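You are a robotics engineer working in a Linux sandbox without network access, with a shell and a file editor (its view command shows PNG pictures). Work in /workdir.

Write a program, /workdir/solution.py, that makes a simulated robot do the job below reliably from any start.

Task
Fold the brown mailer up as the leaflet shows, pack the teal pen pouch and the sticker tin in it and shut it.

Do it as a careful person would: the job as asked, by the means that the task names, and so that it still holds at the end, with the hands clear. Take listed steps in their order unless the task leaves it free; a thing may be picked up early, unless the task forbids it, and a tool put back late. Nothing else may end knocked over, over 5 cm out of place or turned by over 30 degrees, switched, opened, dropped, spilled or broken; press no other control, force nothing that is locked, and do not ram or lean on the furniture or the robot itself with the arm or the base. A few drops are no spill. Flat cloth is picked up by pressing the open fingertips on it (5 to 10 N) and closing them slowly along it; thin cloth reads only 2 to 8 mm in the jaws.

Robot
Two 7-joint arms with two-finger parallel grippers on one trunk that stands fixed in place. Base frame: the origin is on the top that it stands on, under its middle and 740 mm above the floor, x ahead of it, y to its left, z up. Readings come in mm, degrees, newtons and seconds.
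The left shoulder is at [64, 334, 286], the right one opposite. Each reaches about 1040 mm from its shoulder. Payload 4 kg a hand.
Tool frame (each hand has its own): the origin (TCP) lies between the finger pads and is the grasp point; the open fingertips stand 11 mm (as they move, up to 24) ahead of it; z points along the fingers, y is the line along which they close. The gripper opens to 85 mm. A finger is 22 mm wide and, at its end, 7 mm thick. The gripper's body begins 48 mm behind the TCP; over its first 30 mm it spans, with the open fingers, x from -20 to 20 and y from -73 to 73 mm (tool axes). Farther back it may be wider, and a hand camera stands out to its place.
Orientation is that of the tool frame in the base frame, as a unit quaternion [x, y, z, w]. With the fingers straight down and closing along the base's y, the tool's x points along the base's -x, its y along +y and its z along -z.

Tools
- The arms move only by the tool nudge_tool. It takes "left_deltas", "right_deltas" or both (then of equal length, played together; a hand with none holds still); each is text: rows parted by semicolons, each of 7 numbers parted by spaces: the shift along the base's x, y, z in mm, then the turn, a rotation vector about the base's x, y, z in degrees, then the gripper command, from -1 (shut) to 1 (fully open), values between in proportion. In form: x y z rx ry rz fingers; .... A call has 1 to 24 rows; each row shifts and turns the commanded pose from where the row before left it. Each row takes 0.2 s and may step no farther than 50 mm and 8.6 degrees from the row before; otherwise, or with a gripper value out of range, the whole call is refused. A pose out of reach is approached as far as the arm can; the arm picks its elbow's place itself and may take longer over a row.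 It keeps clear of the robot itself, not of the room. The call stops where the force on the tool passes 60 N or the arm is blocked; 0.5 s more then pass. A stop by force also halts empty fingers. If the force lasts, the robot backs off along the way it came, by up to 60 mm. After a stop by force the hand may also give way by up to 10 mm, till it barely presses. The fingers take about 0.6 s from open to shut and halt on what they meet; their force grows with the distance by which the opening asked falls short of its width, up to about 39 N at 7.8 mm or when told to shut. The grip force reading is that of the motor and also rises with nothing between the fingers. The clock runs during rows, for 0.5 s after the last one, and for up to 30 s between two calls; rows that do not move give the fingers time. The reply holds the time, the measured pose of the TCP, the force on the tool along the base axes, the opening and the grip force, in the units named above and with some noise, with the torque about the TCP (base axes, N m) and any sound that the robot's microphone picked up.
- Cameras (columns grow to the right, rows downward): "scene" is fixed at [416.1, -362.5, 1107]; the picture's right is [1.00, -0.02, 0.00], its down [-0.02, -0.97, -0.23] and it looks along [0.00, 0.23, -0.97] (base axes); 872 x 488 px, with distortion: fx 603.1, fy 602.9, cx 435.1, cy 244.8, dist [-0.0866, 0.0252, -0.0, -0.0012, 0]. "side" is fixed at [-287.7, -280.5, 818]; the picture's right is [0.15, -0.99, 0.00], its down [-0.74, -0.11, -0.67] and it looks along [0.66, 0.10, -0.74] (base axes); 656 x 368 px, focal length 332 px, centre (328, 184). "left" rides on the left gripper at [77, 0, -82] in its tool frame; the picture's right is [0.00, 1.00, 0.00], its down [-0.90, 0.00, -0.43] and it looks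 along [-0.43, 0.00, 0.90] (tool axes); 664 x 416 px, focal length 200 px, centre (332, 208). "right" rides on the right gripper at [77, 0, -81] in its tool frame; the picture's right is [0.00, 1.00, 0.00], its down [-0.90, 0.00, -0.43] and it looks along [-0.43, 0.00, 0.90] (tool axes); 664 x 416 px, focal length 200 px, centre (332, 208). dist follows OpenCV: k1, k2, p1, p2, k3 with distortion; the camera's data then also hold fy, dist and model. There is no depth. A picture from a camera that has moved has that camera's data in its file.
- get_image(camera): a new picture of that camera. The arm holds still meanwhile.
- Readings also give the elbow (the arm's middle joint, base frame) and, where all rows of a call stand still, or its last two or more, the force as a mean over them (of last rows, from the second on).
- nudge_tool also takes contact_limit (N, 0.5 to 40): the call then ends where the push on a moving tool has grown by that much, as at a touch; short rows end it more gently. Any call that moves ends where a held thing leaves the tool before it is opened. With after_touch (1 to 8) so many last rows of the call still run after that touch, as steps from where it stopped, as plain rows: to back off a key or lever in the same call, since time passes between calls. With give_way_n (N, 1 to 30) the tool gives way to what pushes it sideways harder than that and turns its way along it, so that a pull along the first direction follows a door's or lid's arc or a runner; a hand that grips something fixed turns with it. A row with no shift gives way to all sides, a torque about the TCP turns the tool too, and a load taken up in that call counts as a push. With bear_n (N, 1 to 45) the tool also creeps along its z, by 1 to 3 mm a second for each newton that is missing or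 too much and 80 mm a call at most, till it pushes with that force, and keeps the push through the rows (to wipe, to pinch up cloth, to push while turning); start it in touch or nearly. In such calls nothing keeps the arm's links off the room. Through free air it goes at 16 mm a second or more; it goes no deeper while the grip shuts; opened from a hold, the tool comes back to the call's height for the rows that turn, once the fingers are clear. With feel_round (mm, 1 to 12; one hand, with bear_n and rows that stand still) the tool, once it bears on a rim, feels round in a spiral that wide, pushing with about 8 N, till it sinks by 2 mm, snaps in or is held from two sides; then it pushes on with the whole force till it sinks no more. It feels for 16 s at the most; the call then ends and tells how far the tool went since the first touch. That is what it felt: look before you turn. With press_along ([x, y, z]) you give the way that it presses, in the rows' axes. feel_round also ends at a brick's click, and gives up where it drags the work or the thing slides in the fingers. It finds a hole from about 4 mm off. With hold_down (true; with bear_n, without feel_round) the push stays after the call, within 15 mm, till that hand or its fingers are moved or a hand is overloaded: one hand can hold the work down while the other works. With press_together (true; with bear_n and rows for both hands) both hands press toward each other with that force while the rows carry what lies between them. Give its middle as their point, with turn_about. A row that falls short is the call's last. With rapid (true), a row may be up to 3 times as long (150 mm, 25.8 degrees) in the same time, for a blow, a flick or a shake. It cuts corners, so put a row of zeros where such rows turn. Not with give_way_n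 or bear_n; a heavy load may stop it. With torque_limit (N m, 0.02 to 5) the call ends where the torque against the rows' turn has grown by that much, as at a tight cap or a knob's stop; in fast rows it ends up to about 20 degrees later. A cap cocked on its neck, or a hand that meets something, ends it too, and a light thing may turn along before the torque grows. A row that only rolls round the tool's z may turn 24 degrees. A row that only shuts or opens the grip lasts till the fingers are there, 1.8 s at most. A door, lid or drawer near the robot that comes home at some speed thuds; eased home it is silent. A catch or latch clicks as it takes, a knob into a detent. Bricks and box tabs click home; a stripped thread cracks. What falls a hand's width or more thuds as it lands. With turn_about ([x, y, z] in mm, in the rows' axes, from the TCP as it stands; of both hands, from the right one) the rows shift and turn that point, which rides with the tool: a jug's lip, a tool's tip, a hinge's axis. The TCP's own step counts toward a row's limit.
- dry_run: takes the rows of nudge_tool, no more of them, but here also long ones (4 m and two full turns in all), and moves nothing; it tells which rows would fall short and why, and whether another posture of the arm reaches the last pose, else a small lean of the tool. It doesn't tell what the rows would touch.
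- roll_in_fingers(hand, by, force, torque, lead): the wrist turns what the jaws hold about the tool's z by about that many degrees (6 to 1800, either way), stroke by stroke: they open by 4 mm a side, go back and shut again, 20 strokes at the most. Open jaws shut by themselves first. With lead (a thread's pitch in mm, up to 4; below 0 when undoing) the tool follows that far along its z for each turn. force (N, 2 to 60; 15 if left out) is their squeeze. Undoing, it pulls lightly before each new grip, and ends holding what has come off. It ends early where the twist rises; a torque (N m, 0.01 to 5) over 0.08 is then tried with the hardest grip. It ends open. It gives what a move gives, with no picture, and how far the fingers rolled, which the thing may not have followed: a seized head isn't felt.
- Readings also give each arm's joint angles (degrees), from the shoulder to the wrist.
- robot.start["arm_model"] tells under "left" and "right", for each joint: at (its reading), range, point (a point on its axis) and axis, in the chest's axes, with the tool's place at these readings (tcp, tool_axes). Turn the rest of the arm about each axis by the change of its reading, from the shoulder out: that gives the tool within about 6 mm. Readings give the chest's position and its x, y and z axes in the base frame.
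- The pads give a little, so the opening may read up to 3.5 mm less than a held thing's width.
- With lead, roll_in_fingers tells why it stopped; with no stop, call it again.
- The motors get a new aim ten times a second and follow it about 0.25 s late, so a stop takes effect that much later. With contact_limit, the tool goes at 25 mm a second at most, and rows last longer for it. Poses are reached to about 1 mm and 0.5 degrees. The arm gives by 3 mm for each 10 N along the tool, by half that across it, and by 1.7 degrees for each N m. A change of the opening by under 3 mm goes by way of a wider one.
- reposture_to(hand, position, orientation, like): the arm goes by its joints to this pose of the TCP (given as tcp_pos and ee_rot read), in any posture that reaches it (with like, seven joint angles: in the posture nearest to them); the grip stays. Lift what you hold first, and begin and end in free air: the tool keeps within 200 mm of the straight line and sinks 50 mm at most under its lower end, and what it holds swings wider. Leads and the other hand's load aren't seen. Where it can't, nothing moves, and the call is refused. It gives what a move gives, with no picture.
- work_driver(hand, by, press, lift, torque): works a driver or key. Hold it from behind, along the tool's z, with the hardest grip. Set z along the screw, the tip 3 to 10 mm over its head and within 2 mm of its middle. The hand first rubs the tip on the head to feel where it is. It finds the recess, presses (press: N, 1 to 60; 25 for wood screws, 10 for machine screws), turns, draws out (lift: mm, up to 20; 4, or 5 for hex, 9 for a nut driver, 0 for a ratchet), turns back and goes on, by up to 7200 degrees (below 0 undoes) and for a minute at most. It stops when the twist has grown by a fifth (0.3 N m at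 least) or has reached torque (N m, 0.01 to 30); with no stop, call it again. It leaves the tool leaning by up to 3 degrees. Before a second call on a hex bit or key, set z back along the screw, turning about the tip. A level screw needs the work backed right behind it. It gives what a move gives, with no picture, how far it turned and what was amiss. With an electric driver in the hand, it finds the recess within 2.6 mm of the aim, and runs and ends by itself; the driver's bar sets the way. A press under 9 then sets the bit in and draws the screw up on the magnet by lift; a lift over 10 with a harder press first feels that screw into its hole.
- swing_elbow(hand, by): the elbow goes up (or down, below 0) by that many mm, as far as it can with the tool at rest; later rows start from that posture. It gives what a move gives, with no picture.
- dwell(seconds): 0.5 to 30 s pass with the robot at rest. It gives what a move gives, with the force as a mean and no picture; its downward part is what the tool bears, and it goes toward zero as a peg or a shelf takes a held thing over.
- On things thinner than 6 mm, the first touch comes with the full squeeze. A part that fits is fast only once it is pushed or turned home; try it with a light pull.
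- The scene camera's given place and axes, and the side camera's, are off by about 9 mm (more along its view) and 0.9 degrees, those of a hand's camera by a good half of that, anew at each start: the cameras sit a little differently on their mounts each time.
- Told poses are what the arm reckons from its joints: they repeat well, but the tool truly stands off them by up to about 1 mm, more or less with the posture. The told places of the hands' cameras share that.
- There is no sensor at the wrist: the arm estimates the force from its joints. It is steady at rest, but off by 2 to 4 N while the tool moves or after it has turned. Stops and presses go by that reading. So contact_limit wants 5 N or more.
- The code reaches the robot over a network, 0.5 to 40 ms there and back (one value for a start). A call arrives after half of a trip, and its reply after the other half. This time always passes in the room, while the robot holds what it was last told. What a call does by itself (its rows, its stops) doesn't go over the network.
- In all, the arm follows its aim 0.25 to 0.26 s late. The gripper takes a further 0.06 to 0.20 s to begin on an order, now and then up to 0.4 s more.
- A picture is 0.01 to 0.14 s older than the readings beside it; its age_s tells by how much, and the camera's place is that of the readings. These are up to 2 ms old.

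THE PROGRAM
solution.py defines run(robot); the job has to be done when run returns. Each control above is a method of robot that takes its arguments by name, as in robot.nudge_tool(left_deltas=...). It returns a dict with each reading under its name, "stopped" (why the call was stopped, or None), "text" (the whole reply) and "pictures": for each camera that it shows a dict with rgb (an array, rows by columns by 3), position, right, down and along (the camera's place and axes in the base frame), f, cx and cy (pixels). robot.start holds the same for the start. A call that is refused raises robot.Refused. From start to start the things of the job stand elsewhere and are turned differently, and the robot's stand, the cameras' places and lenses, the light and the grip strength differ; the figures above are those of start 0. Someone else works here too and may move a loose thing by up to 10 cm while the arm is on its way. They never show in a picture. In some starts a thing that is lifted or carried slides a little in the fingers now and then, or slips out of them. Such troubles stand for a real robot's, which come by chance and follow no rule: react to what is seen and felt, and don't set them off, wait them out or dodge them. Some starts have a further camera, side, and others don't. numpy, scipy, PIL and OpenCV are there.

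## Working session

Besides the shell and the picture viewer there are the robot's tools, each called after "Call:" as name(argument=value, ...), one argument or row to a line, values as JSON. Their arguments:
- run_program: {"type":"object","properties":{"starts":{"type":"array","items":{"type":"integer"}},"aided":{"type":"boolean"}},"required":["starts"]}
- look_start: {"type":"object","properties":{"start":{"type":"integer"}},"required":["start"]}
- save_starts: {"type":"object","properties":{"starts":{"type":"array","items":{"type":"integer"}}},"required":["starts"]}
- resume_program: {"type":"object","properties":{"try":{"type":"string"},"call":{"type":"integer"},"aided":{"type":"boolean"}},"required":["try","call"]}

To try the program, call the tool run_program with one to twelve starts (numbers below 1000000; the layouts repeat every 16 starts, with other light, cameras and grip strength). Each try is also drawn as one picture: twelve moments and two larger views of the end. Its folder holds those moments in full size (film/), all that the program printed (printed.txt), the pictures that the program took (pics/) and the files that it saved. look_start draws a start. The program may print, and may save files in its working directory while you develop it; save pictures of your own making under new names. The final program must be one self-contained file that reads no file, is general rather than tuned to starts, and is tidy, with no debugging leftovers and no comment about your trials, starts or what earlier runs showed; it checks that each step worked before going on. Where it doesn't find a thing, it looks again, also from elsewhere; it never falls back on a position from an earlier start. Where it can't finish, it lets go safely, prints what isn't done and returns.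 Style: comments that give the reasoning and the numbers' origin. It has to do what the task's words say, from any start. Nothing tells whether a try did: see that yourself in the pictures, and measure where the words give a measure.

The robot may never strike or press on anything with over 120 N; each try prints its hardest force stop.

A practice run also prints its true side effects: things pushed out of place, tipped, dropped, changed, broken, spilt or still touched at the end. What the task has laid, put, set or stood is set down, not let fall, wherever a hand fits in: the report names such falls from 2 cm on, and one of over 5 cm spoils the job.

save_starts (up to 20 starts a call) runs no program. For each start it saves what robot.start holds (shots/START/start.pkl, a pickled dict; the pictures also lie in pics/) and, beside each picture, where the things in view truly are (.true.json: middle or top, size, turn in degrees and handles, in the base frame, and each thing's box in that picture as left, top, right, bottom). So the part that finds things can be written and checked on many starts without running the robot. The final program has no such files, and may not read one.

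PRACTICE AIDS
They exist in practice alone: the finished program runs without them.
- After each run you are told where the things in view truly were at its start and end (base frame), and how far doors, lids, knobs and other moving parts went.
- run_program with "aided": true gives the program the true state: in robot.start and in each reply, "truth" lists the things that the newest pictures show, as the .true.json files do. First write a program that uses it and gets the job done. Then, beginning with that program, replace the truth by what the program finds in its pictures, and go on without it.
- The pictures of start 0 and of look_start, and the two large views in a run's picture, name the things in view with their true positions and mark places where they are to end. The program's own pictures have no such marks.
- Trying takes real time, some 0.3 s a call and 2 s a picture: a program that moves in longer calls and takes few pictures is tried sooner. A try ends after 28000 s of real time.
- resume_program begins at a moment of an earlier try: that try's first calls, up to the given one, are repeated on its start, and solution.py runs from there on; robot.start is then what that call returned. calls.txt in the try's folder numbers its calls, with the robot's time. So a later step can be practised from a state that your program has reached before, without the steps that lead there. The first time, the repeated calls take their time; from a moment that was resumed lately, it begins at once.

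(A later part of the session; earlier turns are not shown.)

```bash
cd /workdir && ls && cat src/10_base.py src/20_blank.py src/30_arms.py
```

```text
__pycache__
data.py
dev.py
ed.py
h_survey.py
kin.py
lib.py
mk
pics
pr
rooms.pkl
rooms2.pkl
runs
shots
sol.py
solution.py
src
start0
steps.py
t1.py
t2.py
v
viz.py
"""Fold a roll-end mailer from its flat blank, pack a pouch and a tin, and shut it.

Card springs back, so every crease is overfolded until it stays near its final angle.
The work is cut into stages. Each is a list of hand moves written in the box's own frame;
a planner picks a place on the table where the stage suits the arms and the room, the box
is moved there, and the hand cameras measure the box's place and creases before and after.

Units are mm, degrees, newtons and seconds. Box frame: the origin is under the middle of
the floor panel, u runs along the box, v towards the lid, z up. The box is worked with its
lid towards the robot, so side +1 (+u) belongs to the left arm and side -1 to the right.
"""
import re
from collections import namedtuple

import cv2
import numpy as np
from scipy import ndimage
from scipy.spatial.transform import Rotation

# ---------------------------------------------------------------------------- geometry

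X, Y, Z = np.eye(3)
SIDES = (1, -1)
ARM = {1: "left", -1: "right"}


class Trouble(Exception):
    """A step did not work; the caller may try it again or give up."""


def vec(*values):
    return np.array(values, float)


def sin(degrees):
    return np.sin(np.radians(degrees))


def cos(degrees):
    return np.cos(np.radians(degrees))


def atan2(y, x):
    return np.degrees(np.arctan2(y, x))


def wrap(degrees):
    return (degrees + 180) % 360 - 180


def norm(v):
    return np.sqrt(np.einsum("...i,...i", v, v))


def unit(v):
    return v / np.maximum(norm(v), 1e-9)[..., None]


def rot(axis, degrees):
    return Rotation.from_rotvec(unit(axis) * degrees, degrees=True).as_matrix()


def span(first, last, step):
    """Evenly spaced values after `first` up to `last`, at most `step` apart."""
    return np.linspace(first, last, max(1, int(np.ceil(abs(last - first) / step))) + 1)[1:]


def grid(*axes):
    """Every combination of the axes' values, one per row."""
    return np.stack(np.meshgrid(*axes, indexing="ij"), -1).reshape(-1, len(axes)).astype(float)


def placed(points, place):
    """Points (n, 3) of a thing that stands at place = (x, y, yaw), or at each of many places."""
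    x, y, yaw = np.moveaxis(np.asarray(place, float), -1, 0)[..., None]
    u, v, z = np.asarray(points, float).T
    c, s = cos(yaw), sin(yaw)
    return np.stack(np.broadcast_arrays(x + c * u - s * v, y + s * u + c * v, z), -1)


def local(points, place):
    """The inverse of `placed`, for one place."""
    return (points - vec(place[0], place[1], 0)) @ rot(Z, place[2])


def tool_axes(z, x):
    """Tool orientation with the fingers along z and the camera on the side of x."""
    z = unit(z)
    x = unit(x - z * (x @ z))
    return np.c_[x, np.cross(z, x), z]


def tip_length(opening):
    """Fingertips ahead of the TCP: they swing on 57 mm links, from 24 shut to 11 open."""
    return np.sqrt(57.15 ** 2 - (opening / 2 - 5.5) ** 2) - 32.9


class Pose(namedtuple("Pose", "p R w")):
    """A hand's TCP, orientation and opening."""

    def jaws(self, opening):
        return self._replace(w=opening)

    def raised(self, height):
        return self._replace(p=self.p + height * Z)

    def drawn(self, distance):
        """Drawn back along the fingers."""
        return self._replace(p=self.p - distance * self.R[:, 2])

    def at(self, place):
        """From the frame of a thing at `place` to the base frame."""
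        return Pose(placed([self.p], place)[0], rot(Z, place[2]) @ self.R, self.w)

    def seen_from(self, place):
        return Pose(local(self.p, place), rot(Z, -place[2]) @ self.R, self.w)


def tip(u, v, z, cam=-90, lean=0, tilt=0, w=0, point=(0, 0)):
    """The pose that puts the middle of the fingertips, or `point` beside it (tool x, y), at
    u, v, z. The camera is on the side `cam`; the wrist leans towards -v and tilts towards +u."""
    R = rot(X, lean) @ rot(Y, tilt) @ tool_axes(-Z, vec(cos(cam), sin(cam), 0))
    return Pose(vec(u, v, z) - R @ vec(*point, tip_length(w)), R, w)


# ---------------------------------------------------------------------------- the mailer

# The die cut, measured on the flat blank. Creases lie in the middle of the 3 mm card.
HALF_CARD = 1.5
WALL_V, EAR_U, SIDE_U, WING_U = 56.6, 95, 98.3, 87  # creases, from the middle of the floor
WALL, LID = 62.9, 108.8  # height of a wall, depth of the lid
RIM_V = WALL_V + WALL
EAR_END, SIDE_END = 146, 230

Panel = namedtuple("Panel", "parent outward crease outline")


def die_cut():
    """The panels by name, parents first. Outlines run along the cut edges and the creases."""
    def both_halves(half):
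        return [(-u, v) for u, v in half[::-1]] + half

    notch = [(10 * sin(a), -RIM_V + 10 * cos(a)) for a in (15, 50, 90)]
    ear = [(EAR_U, 59.5), (EAR_END, 59.5), (EAR_END, 102), (120, 115.5), (EAR_U, 117.5)]
    wing = [(WING_U, 122), (104, 127), (120, 138), (133, 154), (141, 172), (141, 207),
            (WING_U, 225)]
    inner = [(168.1, 54), (SIDE_END, 51), (SIDE_END, 38), (232, 37), (232, 22), (SIDE_END, 21)]
    tuck_v = RIM_V + LID
    panels = {
        "floor": Panel(None, Y, 0, both_halves([(SIDE_U, -WALL_V), (SIDE_U, WALL_V)])),
        "front": Panel("floor", -Y, WALL_V,
                       both_halves(notch + [(EAR_U, -RIM_V), (EAR_U, -WALL_V)])),
        "back": Panel("floor", Y, WALL_V, both_halves([(EAR_U, WALL_V), (EAR_U, RIM_V)])),
        "lid": Panel("back", Y, RIM_V, both_halves([(WING_U, RIM_V), (WING_U, tuck_v)])),
        "tuck": Panel("lid", Y, tuck_v,
                      both_halves([(83, tuck_v), (83, 266), (80, 276), (73, 283), (63, 286)])),
    }
    for s in SIDES:
        for name, parent, crease, outline in (
                ("front ear", "front", EAR_U, [(u, -v) for u, v in ear]),
                ("back ear", "back", EAR_U, ear),
                ("wing", "lid", WING_U, wing),
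                ("outer", "floor", SIDE_U, [(SIDE_U, -58), (161.3, -58), (161.3, 58), (SIDE_U, 58)]),
                ("top", ("outer", s), 161.3, [(161.3, -58), (168.1, -58), (168.1, 58), (161.3, 58)]),
                ("inner", ("top", s), 168.1, inner + [(u, -v) for u, v in inner[::-1]])):
            panels[name, s] = Panel(parent, s * X, crease, [(s * u, v) for u, v in outline])
    return panels


PANELS = die_cut()
NAMES = list(PANELS)
FLAT = dict.fromkeys(NAMES, 0.0)


def label_map():
    """Each square mm of the flat blank, at [v + 300, u + 300], holds its panel's number."""
    labels = np.full((600, 600), -1, np.int32)
    for number, panel in enumerate(PANELS.values()):
        cv2.fillPoly(labels, [np.int32(np.round(panel.outline)) + 300], number)
    return labels


LABELS = label_map()


def panel_at(points):
    column, row = np.moveaxis(np.clip(points[..., :2] + 300.5, 0, 599).astype(int), -1, 0)
    return LABELS[row, column]


def edge_samples(pitch=7):
    """Points along all panel outlines: panel number, place and outward direction."""
    samples = []
    for number, panel in enumerate(PANELS.values()):
        corners = np.c_[panel.outline, np.full(len(panel.outline), HALF_CARD)]
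        sense = np.sign(cv2.contourArea(np.float32(panel.outline), True))
        for a, b in zip(corners, np.roll(corners, -1, 0)):
            count = int(round(norm(b - a) / pitch))
            samples += [(number, a + (b - a) * (k + 0.5) / count, sense * unit(np.cross(b - a, Z)))
                        for k in range(count)]
    return map(np.array, zip(*samples))


EDGE_PANEL, EDGE_POINT, EDGE_OUT = edge_samples()
EDGE_NEXT = panel_at(EDGE_POINT + 3 * EDGE_OUT)  # the panel across a crease or slit, else -1


def panel_frames(folds):
    """Rotations and shifts that take the panels from the flat blank to the folded box."""
    frames = {None: (np.eye(3), np.zeros(3))}
    for name, panel in PANELS.items():
        R, t = frames[panel.parent]
        turn = rot(np.cross(panel.outward, Z), folds[name])
        pivot = panel.crease * panel.outward + HALF_CARD * Z
        frames[name] = R @ turn, t + R @ (pivot - turn @ pivot)
    return [np.array([frames[name][k] for name in NAMES]) for k in (0, 1)]


def box_edges(folds):
    """The edge samples of the folded box, in the box frame."""
    R, t = panel_frames(folds)
    return np.einsum("nij,nj->ni", R[EDGE_PANEL], EDGE_POINT) + t[EDGE_PANEL]


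# ---------------------------------------------------------------------------- the arms

# Lengths between shoulder, elbow, wrist and TCP, from the robot's arm model.
UPPER_ARM, FOREARM, HAND = 421, 314, 310
SHOULDER = {side: vec(60, side * 330, 286) for side in SIDES}
PAD = 11  # half the width of a finger


def hand_balls(opening):
    """Balls (x, y, z, radius; tool frame) that cover a hand. The last one is the wrist."""
    end = tip_length(opening)
    finger = [(opening / 2 + 4, end - 10, 12), (opening / 2 + 6, end - 30, 14),
              (0.4 * opening + 18, end - 55, 20), (opening / 8 + 40, -60, 23)]
    camera_and_mounts = [(80, 0, -100, 29), (-40, 0, -104, 24), (50, 0, -170, 42)]
    body = [(0, 0, -82, 39), (0, 0, -130, 42), (0, 0, -190, 46), (0, 0, -250, 46),
            (0, 0, -HAND, 52)]
    fingers = [(0, side * y, z, radius) for side in SIDES for y, z, radius in finger]
    return np.array(fingers + camera_and_mounts + body, float)


def hand_shape(pose):
    """Centres and radii of the balls of a hand at `pose`."""
    balls = hand_balls(pose.w)
    return pose.p + balls[:, :3] @ pose.R.T, balls[:, 3]


def upright_elbow(side, wrist):
    """The elbow when it is in the vertical plane through shoulder and wrist."""
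    reach = np.clip(norm(wrist - SHOULDER[side]), 150, UPPER_ARM + FOREARM - 1)[..., None]
    along = unit(wrist - SHOULDER[side])
    up = unit(Z - along * along[..., 2:])
    ahead = (UPPER_ARM ** 2 - FOREARM ** 2 + reach ** 2) / (2 * reach)
    return SHOULDER[side] + ahead * along + np.sqrt(UPPER_ARM ** 2 - ahead ** 2) * up


class Arms:
    """Turns paths of poses into rows for nudge_tool and keeps track of the commanded poses."""

    def __init__(self, robot):
        self.robot = robot
        self.reply = robot.start
        self.aim = {side: self.pose(side) for side in SIDES}
        self.clicks = 0

    def read(self, side, name):
        return np.array(self.reply[f"{ARM[side]}_{name}"], float)

    def pose(self, side):
        R = Rotation.from_quat(self.read(side, "ee_rot")).as_matrix()
        return Pose(self.read(side, "tcp_pos"), R, float(np.clip(self.read(side, "width"), 0, 85)))

    def balls(self, side):
        """Balls (x, y, z, radius) that cover an arm as it stands."""
        centres, radii = hand_shape(self.pose(side))
        elbow = self.read(side, "elbow")
        return np.vstack([np.c_[centres, radii], ball_chain(centres[-1], elbow, 50),
                          ball_chain(elbow, SHOULDER[side], 58)])

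    def note(self, reply):
        self.reply = reply
        self.clicks += str(reply.get("heard", "")).count("click")

    def sync(self, *sides):
        for side in sides:
            self.aim[side] = self.pose(side).jaws(self.aim[side].w)

    def wait(self, seconds):
        self.note(self.robot.dwell(seconds=seconds))

    def rows(self, paths, step, turn):
        """Cut equally long paths into rows, so that the hands pass their waypoints together."""
        rows, here = [], {side: self.aim[side] for side in paths}
        for poses in zip(*paths.values()):
            goal = dict(zip(paths, poses))
            shift = {s: goal[s].p - here[s].p for s in goal}
            twist = {s: Rotation.from_matrix(goal[s].R @ here[s].R.T).as_rotvec(degrees=True)
                     for s in goal}
            count = max(1, *(max(norm(shift[s]) / step, norm(twist[s]) / turn) for s in goal))
            rows += [{s: Pose(here[s].p + part * shift[s],
                              rot(twist[s], part * norm(twist[s])) @ here[s].R, goal[s].w)
                      for s in goal} for part in span(0, 1, 1.001 / count)]
            here = goal
        return rows

    def send(self, rows, **options):
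        """One call of nudge_tool. Returns why it ended early, or None."""
        for side in rows[0]:
            lines = []
            for pose in (row[side] for row in rows):
                twist = Rotation.from_matrix(pose.R @ self.aim[side].R.T).as_rotvec(degrees=True)
                numbers = *(pose.p - self.aim[side].p), *twist, np.clip(pose.w / 42.5 - 1, -1, 1)
                lines.append(" ".join(f"{number:.4f}" for number in numbers))
                self.aim[side] = pose
            options[f"{ARM[side]}_deltas"] = "; ".join(lines)
        self.note(self.robot.nudge_tool(**options))
        why = self.reply["stopped"] or next((k for k in self.reply if "out of reach" in k), None)
        if why:
            self.sync(*SIDES)  # after a stop the robot aims both hands at where they are
        return why

    def move(self, paths, step=40, turn=8):
        """Follow {side: [Pose, ...]} at `step` mm and `turn` degrees a row at most."""
        rows = self.rows(paths, step, turn)
        for _ in range(len(rows) + 5):
            if not rows:
                return
            others = {side: self.aim[side] for side in SIDES if side not in rows[0]}
            why = self.send(rows[:24])
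            if not why:
                rows = rows[24:]
            elif "held thing left" in why:
                # Also reported when card springs off a finger that only pushed it. Go on, and
                # give the other hand its aim back so that it keeps pressing.
                done = int((re.findall(r"row (\d+)", why) or [min(24, len(rows))])[0]) - 1
                rest = [{**others, **row} for row in rows[done:]]
                rows = self.rows({side: [row[side] for row in rest] for side in SIDES}, 49, 8.5)
            else:
                raise Trouble(why)
        raise Trouble("the arms keep stopping")

    def reposture(self, side, pose):
        """Go by the joints to the elbow-up posture, with the last joint in mid range."""
        heading = atan2(*(pose.p - SHOULDER[side])[1::-1])
        first_axis = self.robot.start["arm_model"][ARM[side]]["axis"][0]
        self.note(self.robot.reposture_to(
            hand=ARM[side], position=pose.p.tolist(),
            orientation=Rotation.from_matrix(pose.R).as_quat().tolist(),
            like=[float(heading * first_axis[2]), 10, 0, 80, 0, 90, 0]))
        self.sync(side)
```

```bash
cd /workdir && wc steps.py && cat mk ed.py
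```

```text
  277   938 18327 steps.py
#!/bin/bash
# ./mk [hook.py] : join sources; solution.py = sol.py + hook
cd /workdir; cat src/*.py > sol.py; cat sol.py $@ > solution.py; python3 -c "import solution"
import glob
def sub(a,b,n=1):
    hits=[f for f in sorted(glob.glob('/workdir/src/*.py')) if a in open(f).read()]
    c=sum(open(f).read().count(a) for f in hits)
    assert c==n or (n==0 and c),(c,a[:70])
    for f in hits: s=open(f).read(); open(f,'w').write(s.replace(a,b))
def redef(name,new,cls=None):
    "replace (or delete) a top-level def/class, or a method of cls"
    import ast
    for f in sorted(glob.glob('/workdir/src/*.py')):
        s=open(f).read(); body=ast.parse(s).body
        if cls: body=[m for c in body if getattr(c,'name',0)==cls for m in c.body]
        for n in body:
            if getattr(n,'name',0)==name:
                L=s.split('\n'); a=min([n.lineno]+[d.lineno for d in n.decorator_list])-1; b=n.end_lineno
                if not new.strip(): b+=1 if cls else 2
                open(f,'w').write('\n'.join(L[:a]+(new.strip('\n').split('\n') if new.strip() else [])+L[b:])); return
    raise KeyError(name)
```

```bash
cd /workdir && cat src/40_vision.py src/45_track.py
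```

```text
# ---------------------------------------------------------------------------- seeing

CAMERAS = ("scene", "left", "right")


def ball_chain(start, end, radius):
    """Balls (x, y, z, radius) that cover a rod."""
    count = int(norm(end - start) / radius) + 2
    return np.c_[np.linspace(start, end, count), np.full(count, radius)]


# The robot's own fixed parts: the arms' columns, the trunk's foot, its bracket and its pole.
TRUNK = np.vstack([ball_chain(SHOULDER[s] * (1, 1, 0), SHOULDER[s], 50) for s in SIDES]
                  + [ball_chain(vec(0, 0, 50), vec(0, 0, 110), 46),
                     ball_chain(vec(-40, 0, 130), vec(-80, 0, 130), 36),
                     ball_chain(vec(0, 0, 130), vec(0, 0, 900), 22)])


class View:
    """One picture with its camera, and which of its pixels are not hidden by the robot.

    Card and table top differ little in brightness, but card is redder. `red` is a mix of the
    log colour ratios in which the wood's grain cancels; it is 0 for the table, about 1 for
    flat card, up to 4 for card in shade and more for the floor. `warm` is 1 for the table and
    near 0 for anything grey."""

    def __init__(self, camera, picture, robot_balls, table_colour=None):
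        self.camera = camera
        self.told = np.array(picture["position"], float)
        self.axes = np.array([picture[k] for k in ("right", "down", "along")], float)
        self.focal = vec(picture["f"], picture.get("fy", picture["f"]))
        self.centre = vec(picture["cx"], picture["cy"])
        self.dist = np.array(picture.get("dist", np.zeros(5)), float)
        self.error = np.zeros(6)  # how the camera sits off its told pose: shift, then turn

        logs = np.log(cv2.GaussianBlur(np.float32(picture["rgb"]), (0, 0), 0.7) + 4)
        red_green, green_blue = logs[..., 0] - logs[..., 1], logs[..., 1] - logs[..., 2]
        red = 32 * red_green - 13 * green_blue
        self.light = logs[..., 1]
        self.free = self.not_behind(robot_balls)
        if table_colour is None:  # most of what is light and yellowish is table top
            wood = (self.free > 0.5) & (abs(green_blue - 0.29) < 0.13) & (abs(red - 1) < 3)
            wood &= self.light > 4.3
            table_colour = [np.percentile(c[wood] if wood.any() else c, 40)
                            for c in (red, green_blue, self.light)]
        self.table_colour = table_colour
        self.red = red - table_colour[0]
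        self.warm = 1 + (green_blue - table_colour[1]) / 0.24
        self.light = self.light - table_colour[2]

    def not_behind(self, balls):
        height, width = self.light.shape
        pixels = grid(np.arange(1.5, height, 4), np.arange(1.5, width, 4))[:, ::-1]
        flat = cv2.undistortPoints(((pixels - self.centre) / self.focal)[:, None], np.eye(3),
                                   self.dist)[:, 0]
        rays = unit(np.c_[flat, np.ones(len(flat))]) @ self.axes
        to_ball, radius = balls[:, :3] - self.told, balls[:, 3] + 3
        tangent = norm(to_ball) ** 2 - radius ** 2
        hit = rays @ to_ball[tangent > 0].T > np.sqrt(tangent[tangent > 0])
        return cv2.resize(np.float32(~hit.any(1)).reshape(-1, len(np.arange(1.5, width, 4))),
                          (width, height))

    @property
    def position(self):
        return self.told + self.error[:3] @ self.axes

    def project(self, points):
        """Pixels of points in the base frame; far outside the picture if behind the camera."""
        seen = (points - self.position) @ (self.axes.T @ rot(self.error[3:], norm(self.error[3:])))
        flat = np.clip(seen[..., :2] / np.maximum(seen[..., 2:], 1e-3), -3, 3)
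        if self.dist.any():
            k1, k2, p1, p2, k3 = self.dist
            r2 = np.minimum(norm(flat)[..., None] ** 2, 2.5)
            skew = vec(p2, p1)
            flat = flat * (1 + r2 * (k1 + r2 * (k2 + r2 * k3)) + 2 * (flat @ skew)[..., None])
            flat += r2 * skew
        return flat * self.focal + self.centre

    @staticmethod
    def sample(image, pixels):
        return ndimage.map_coordinates(image, np.moveaxis(pixels[..., ::-1], -1, 0), order=1)

    def wood(self):
        """Table top or flat card."""
        return (abs(self.warm - 1.1) < 0.65) & (abs(self.red - 0.3) < 1.7)

    def card(self):
        return self.wood() * np.clip(self.red + 0.1, 0, 1)

    def floor(self):
        return (self.warm > 1.9) | (self.red > 3)

    def paper(self):
        return (self.warm < 0.6) * np.clip((self.light + 0.8) / 0.7, 0, 1)

    def teal(self):
        return self.red < -8

    def tin(self):
        """Grey, and better still black: the tin's rim and its label."""
        return (self.warm < 0.6) * (self.red > -8) * np.clip(0.4 - self.light, 0.2, 1)


def evidence_map(views, evidence, xs, ys, z):
    """The mean of evidence(view), over the views that see them, for a level grid of points."""
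    points = grid(xs, ys, [z])
    total, seen = 0, 0.3
    for view in views:
        pixels = view.project(points)
        free = view.sample(view.free, pixels)
        total = total + free * view.sample(np.float32(evidence(view)), pixels)
        seen = seen + free
    return np.float32(total / seen).reshape(len(xs), len(ys))


def locate(views, is_thing, inside, outside, middle, reach, cell, yaws, allowed=None):
    """The place (x, y, yaw) within `reach` of `middle` where the points `inside` look most like
    a thing and the points `outside` least, and how well they do (1 at best, 0 by chance)."""
    points = np.vstack([inside, outside])
    weights = np.r_[np.full(len(inside), 0.5 / len(inside)),
                    np.full(len(outside), -0.5 / len(outside))]
    xs, ys = (np.arange(m - reach, m + reach, cell) for m in middle[:2])
    maps = {z: evidence_map(views, lambda view: 2.0 * is_thing(view) - 1, xs, ys, z)
            for z in np.unique(points[:, 2])}
    half = int(norm(points[:, :2]).max() / cell) + 2
    mask = allowed(grid(xs, ys, [0])).reshape(len(xs), len(ys)) if allowed else True
    best = -2, None
    for yaw in yaws:
        cells = np.round(placed(points, (0, 0, yaw))[:, :2] / cell).astype(int) + half
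        score = 0
        for z, level in maps.items():
            kernel = np.zeros((2 * half + 1, 2 * half + 1), np.float32)
            np.add.at(kernel, tuple(cells[points[:, 2] == z].T), weights[points[:, 2] == z])
            score = score + cv2.filter2D(level, -1, kernel, borderType=cv2.BORDER_CONSTANT)
        score = np.where(mask, cv2.GaussianBlur(score, (0, 0), 1), -1)
        i, j = np.unravel_index(score.argmax(), score.shape)
        if score[i, j] > best[0]:
            best = score[i, j], vec(xs[i], ys[j], yaw)
    return best[::-1]


def find_blank(views):
    """Roughly where the flat blank lies: card inside its outline, none in a band around it."""
    points = grid(np.arange(-270, 271, 6), np.arange(-150, 296, 6), [HALF_CARD])
    column, row = (points[:, :2].astype(int) + 300).T
    gap = ndimage.distance_transform_edt(LABELS < 0)[row, column]
    return locate(views, View.card, points[gap == 0], points[(gap > 4) & (gap < 30)],
                  (350, 0), 850, 5, np.arange(-180, 180, 3))


# The leaflet's stand: half its size, where its face meets the table, and how far back the
# face goes for each mm of height.
LEAFLET_HALF, LEAFLET_FRONT, LEAFLET_SLOPE = vec(210, 97, 133), -90, 0.51


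def find_leaflet(views, on_table):
    """Where the leaflet stands: white along the border of its face and not just beyond."""
    def face(across, heights):
        across, height = grid(across, heights).T
        return np.c_[across, LEAFLET_FRONT + LEAFLET_SLOPE * height, np.maximum(height, 10)]

    across, heights = np.arange(-195, 196, 15), (10, 70, 130, 190, 255)
    inside = np.vstack([face(across, (10, 255)), face((-198, -185, 185, 198), heights)])
    outside = np.vstack([face(across, (-40, 285)), face((-240, -225, 225, 240), heights)])
    return locate(views, View.paper, inside, outside, (200, 0), 900, 8, np.arange(-180, 180, 4),
                  lambda points: on_table(points) > 110)


def find_table(views):
    """The table's four edges as (outward direction, distance from the origin, is it a wall).
    The top is the rectangle that holds the most wood and the least else. An edge counts as a
    wall unless the floor shows right behind it."""
    steps = np.arange(-1300, 1300, 8)
    points = grid(steps, steps)
    wood = evidence_map(views, lambda v: 1.5 * v.wood() - 0.5 - 4 * v.floor(),
                        steps, steps, 0).ravel()
    floor = evidence_map(views, lambda v: v.floor() - 0.4, steps, steps, 0).ravel()
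    wood /= 1 + (norm(points) / 800) ** 4  # far off, doors and shelves pass for wood
    points, wood, floor = points[wood != 0], wood[wood != 0], floor[wood != 0]

    def rectangle(angle):
        outward = np.array([(cos(angle + 90 * k), sin(angle + 90 * k)) for k in range(4)])
        distance, limit, wall = outward @ points.T, np.full(4, 300.0), [True] * 4
        for k in (0, 2, 1, 3) * 2:
            lane = (distance[k - 1] < limit[k - 1]) & (distance[k - 3] < limit[k - 3])
            lane &= distance[k] >= 0
            limit[k] = np.bincount(distance[k, lane].astype(int), wood[lane], 1).cumsum().argmax() + 4
            wall[k] = floor[lane & (abs(distance[k] - limit[k] - 90) < 70)].sum() <= 0
        return wood[(distance.T < limit).all(1)].sum(), list(zip(outward, limit, wall))

    rough = max(range(-45, 45, 5), key=lambda angle: rectangle(angle)[0])
    return max(map(rectangle, range(rough - 3, rough + 4)), key=lambda found: found[0])[1]


class Thing(namedtuple("Thing", "name width length corner height looks yaws")):
    """A flat thing with rounded corners. In its own frame x runs across it and y along it."""

    def outline(self, grow, z):
        """Points around it, `grow` outside its rim."""
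        core = vec(self.width, self.length, 0) / 2 - self.corner * vec(1, 1, 0)
        angles = np.arange(5, 360, 10)
        outward = np.c_[cos(angles), sin(angles), 0 * angles]
        radius = self.corner + grow
        flanks = grid((-core[0] - radius, core[0] + radius), np.arange(-core[1], core[1], 6), [0])
        return np.vstack([np.sign(outward) * core + radius * outward, flanks]) + z * Z

    def balls(self):
        """Balls (x, y, z, radius) that cover it."""
        end = (self.length - self.width) / 2 * Y
        return ball_chain(self.height / 2 * Z - end, self.height / 2 * Z + end, self.width / 2)

    def find(self, views, middle, reach, base=0, yaws=None, allowed=None):
        """Its place and score (see `locate`), if it lies at the height `base`."""
        top = base + self.height - 2
        inside = np.vstack([self.outline(grow, top) for grow in (-2, -5, -8, -11)])
        outside = np.vstack([self.outline(grow, top) for grow in (3, 6, 10, 14)])
        yaws = self.yaws if yaws is None else yaws
        place, _ = locate(views, self.looks, inside, outside, middle, reach + self.length, 4,
                          yaws, lambda points: (norm(points[:, :2] - middle[:2]) < reach)
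                          & (allowed(points) if allowed else True))
        return locate(views, self.looks, inside, outside, place, self.length / 2 + 30, 1,
                      place[2] + (np.arange(-5, 6) if len(self.yaws) > 1 else vec(0)))


POUCH = Thing("pen pouch", 52, 135, 18, 22, View.teal, range(0, 180, 6))
TIN = Thing("sticker tin", 50, 50, 25, 17, View.tin, range(1))


# ---------------------------------------------------------------------------- measuring the box

EDGE_IS_CREASE = EDGE_NEXT == np.array(
    [NAMES.index(panel.parent) if panel.parent else -2 for panel in PANELS.values()])[EDGE_PANEL]
EDGE_IS_CUT = ~EDGE_IS_CREASE & np.array(
    [beyond < 0 or PANELS[NAMES[beyond]].parent != NAMES[own]
     for own, beyond in zip(EDGE_PANEL, EDGE_NEXT)])


def carried_by(name):
    """The numbers of a panel and of all that hang on it."""
    children = [child for child in NAMES if PANELS[child].parent == name]
    return sum(map(carried_by, children), [NAMES.index(name)])


class Outline:
    """The edges of the box that a view should show: where, and which way is out of the card."""

    def __init__(self, view, place, folds, panels=None):
        R, t = panel_frames(folds)
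        bent = np.array([abs(folds[name]) > 25 for name in NAMES])[EDGE_PANEL]
        wanted = EDGE_IS_CUT | EDGE_IS_CREASE & bent
        index = np.flatnonzero(wanted if panels is None else wanted & np.isin(EDGE_PANEL, panels))
        own, points = EDGE_PANEL[index], box_edges(folds)[index]
        camera = local(view.position, place)
        outward, face = np.einsum("nij,nj->ni", R[own], EDGE_OUT[index]), R[own, :, 2]
        across = unit(np.cross(np.cross(face, outward), points - camera))
        across *= np.sign((across * outward).sum(1))[:, None]
        # Of the two corners of a cut edge, the outer one in the picture bounds the card.
        corner = HALF_CARD * face * np.sign((face * across).sum(1))[:, None]
        points = points + corner

        # Follow each line of sight in each panel's flat frame to see whether the panel is in it.
        start = np.einsum("pji,pj->pi", R, camera - t)[:, None]
        sight = (points + across - camera) @ R
        part = (HALF_CARD - start[..., 2]) / (sight[..., 2] + 1e-9)
        numbers = np.arange(len(NAMES))[:, None]
        hidden = (panel_at(start + part[..., None] * sight) == numbers) & (numbers != own)
        hidden &= (part > 0) & (part < 1 - 4 / norm(sight))

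        pixels = view.project(placed(points, place))
        shown = ~hidden.any(0) & (view.sample(view.free, pixels) > 0.99)
        self.view, self.index, self.corner = view, index[shown], corner[shown]
        self.pixels = pixels[shown]
        self.normal = unit(view.project(placed(points + across, place)) - pixels)[shown]
        along = view.project(placed(points + np.cross(face, outward), place)) - pixels
        self.along = unit(along[shown])
        self.normal = unit(self.normal - self.along * (self.normal * self.along).sum(1)[:, None])
        # Creases are rounded, and edges seen end on fill few pixels: both count for less.
        self.weight = np.where(EDGE_IS_CUT[self.index], 1, 0.5) * np.minimum(norm(along[shown]) * 2, 1)

    def offsets(self, edges, place):
        """How many pixels outward the edges move if the box or the camera is changed."""
        pixels = self.view.project(placed(edges[self.index] + self.corner, place))
        return ((pixels - self.pixels) * self.normal).sum(1)

    def match(self, sigma):
        """For each edge, the offset of the nearest step in the picture that has card on its
        inner side, and how well (0 to 1) that step agrees within about `sigma` pixels."""
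        view = self.view
        steps = np.arange(-np.ceil(2.5 * sigma) - 4, np.ceil(2.5 * sigma) + 5)
        pixels = (self.pixels[:, None, None] + steps[:, None, None] * self.normal[:, None, None]
                  + vec(-3, -1.5, 0, 1.5, 3)[:, None] * self.along[:, None, None])
        red, light, free = (view.sample(c, pixels).mean(2) for c in (view.red, view.light, view.free))
        red_step, light_step = (3.4 * ndimage.gaussian_filter1d(c, 0.8, order=1, mode="nearest")
                                for c in (red, light))
        # Colour is noisy in the dark; the wood's grain stays under a step of 0.2 in brightness.
        strength = np.hypot(red_step * np.exp(np.minimum(light, 0)), light_step / 0.3)
        before, peak, after = strength[:, 2:-4], strength[:, 3:-3], strength[:, 4:-2]
        tallest = ndimage.maximum_filter1d(strength, 5)[:, 3:-3]
        where = steps[3:-3] + np.clip((after - before) / (4 * peak - 2 * (before + after) + 1e-6), -1, 1)
        vote = (peak >= tallest) * np.clip(2.5 * peak - 0.75, 0, 1) * (free[:, :-6] * free[:, 6:] > 0.9)
        vote *= np.clip(2 * np.maximum(red[:, 1:-5], red[:, 2:-4]), 0, 1)
        vote *= np.exp(-0.5 * (where / sigma) ** 2)
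        best = np.arange(len(vote)), vote.argmax(1)
        return where[best], vote[best]


def agreement(views, place, folds, panels=None, sigma=1.5):
    """How many of the expected edges the pictures bear out, and how many are expected."""
    outlines = [Outline(view, place, folds, panels) for view in views]
    return (sum(outline.match(sigma)[1] @ outline.weight for outline in outlines),
            sum(outline.weight.sum() for outline in outlines))


class Mounts:
    """How each camera sits off its told pose (see View.error), and how surely that is known.
    The first spreads are those of the robot's description; the flat blank is the test chart."""

    def __init__(self):
        self.errors = np.zeros(6 * len(CAMERAS))
        self.certainty = np.diag(np.kron((2, 1, 1), (3, 3, 6, 0.3, 0.3, 0.3)) ** -2.0)

    def apply(self, views):
        for view in views:
            view.error = self.errors.reshape(-1, 6)[CAMERAS.index(view.camera)]


def fit_box(views, place, folds, free=(), mounts=None, sigmas=(4, 3, 2, 1.4, 1, 1)):
    """Least squares on the edges for the box's place and the creases `free`; `mounts`, if
    given, are improved along with them. The edges are sought ever more narrowly."""
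    first = 3 + len(free)
    prior = state = np.r_[place, [folds[name] for name in free], mounts.errors if mounts else []]
    certainty = np.diag(np.r_[20, 20, np.full(len(state) - 2, 6.0)] ** -2)
    if mounts:
        certainty[first:, first:] = mounts.certainty

    def unpack(values):
        if mounts:
            mounts.errors = values[first:]
            mounts.apply(views)
        return values[:3], {**folds, **dict(zip(free, values[3:first]))}

    for sigma in sigmas:
        outlines = [Outline(view, *unpack(state)) for view in views]
        miss, vote = map(np.concatenate, zip(*(outline.match(sigma) for outline in outlines)))
        weight = vote * np.concatenate([outline.weight for outline in outlines])
        slopes = []
        for nudge in 0.1 * np.eye(len(state)):
            nudged_place, nudged_folds = unpack(state + nudge)
            edges = box_edges(nudged_folds)
            slopes.append(np.concatenate([o.offsets(edges, nudged_place) for o in outlines]))
        slopes = np.array(slopes) / 0.1
        total = slopes * weight @ slopes.T + certainty
        state = state + np.linalg.solve(total, slopes * weight @ miss + certainty @ (prior - state))
    if mounts:
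        mounts.certainty = np.linalg.inv(np.linalg.inv(total)[first:, first:])
    return unpack(state)


def scan_crease(views, place, folds, name, angles):
    """The one of `angles` at which the pictures best bear out a panel's edges."""
    def support(angle):
        found, expected = agreement(views, place, {**folds, name: angle}, carried_by(name), 2.5)
        return found - 0.35 * expected - 0.02 * abs(angle - folds[name])

    return float(max(angles, key=support))


def likely_places(views, place, folds, reach, turn, count):
    """A few places within `reach` and `turn` of `place` where the box's edges fall on steps of
    the right direction in the pictures."""
    shifts = np.arange(-reach, reach + 1, 4)
    axes = place[0] + shifts, place[1] + shifts, place[2] + np.arange(-turn, turn + 1, 2)
    places = grid(*axes)
    score = np.zeros(len(places))
    for view in views:
        outline = Outline(view, place, folds)
        slopes = [np.array(np.gradient(cv2.GaussianBlur(c, (0, 0), 1.2))) * 4.2 * scale for c, scale
                  in ((view.red, np.exp(np.minimum(view.light, 0))), (view.light, 1 / 0.3))]
        direction = np.round(atan2(*outline.normal.T[::-1]) / 30) % 6
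        points = box_edges(folds)[outline.index] + outline.corner
        for k in range(6):
            strength = np.hypot(*(sin(30 * k) * down + cos(30 * k) * right for down, right in slopes))
            steps = np.float32(np.clip(2.5 * strength - 1, 0, 1) * np.clip(4 * view.red, 0, 1))
            steps = cv2.GaussianBlur(steps, (0, 0), 1.5) - 0.7 * cv2.GaussianBlur(steps, (0, 0), 10)
            steps *= view.free
            for point, weight in zip(points[direction == k][::2], outline.weight[direction == k][::2]):
                score += weight * view.sample(steps, view.project(placed([point], places)[:, 0]))
    peaks = ndimage.maximum_filter(score.reshape(list(map(len, axes))), 5).ravel() == score
    return places[peaks][np.argsort(-score[peaks])[:count]]
```

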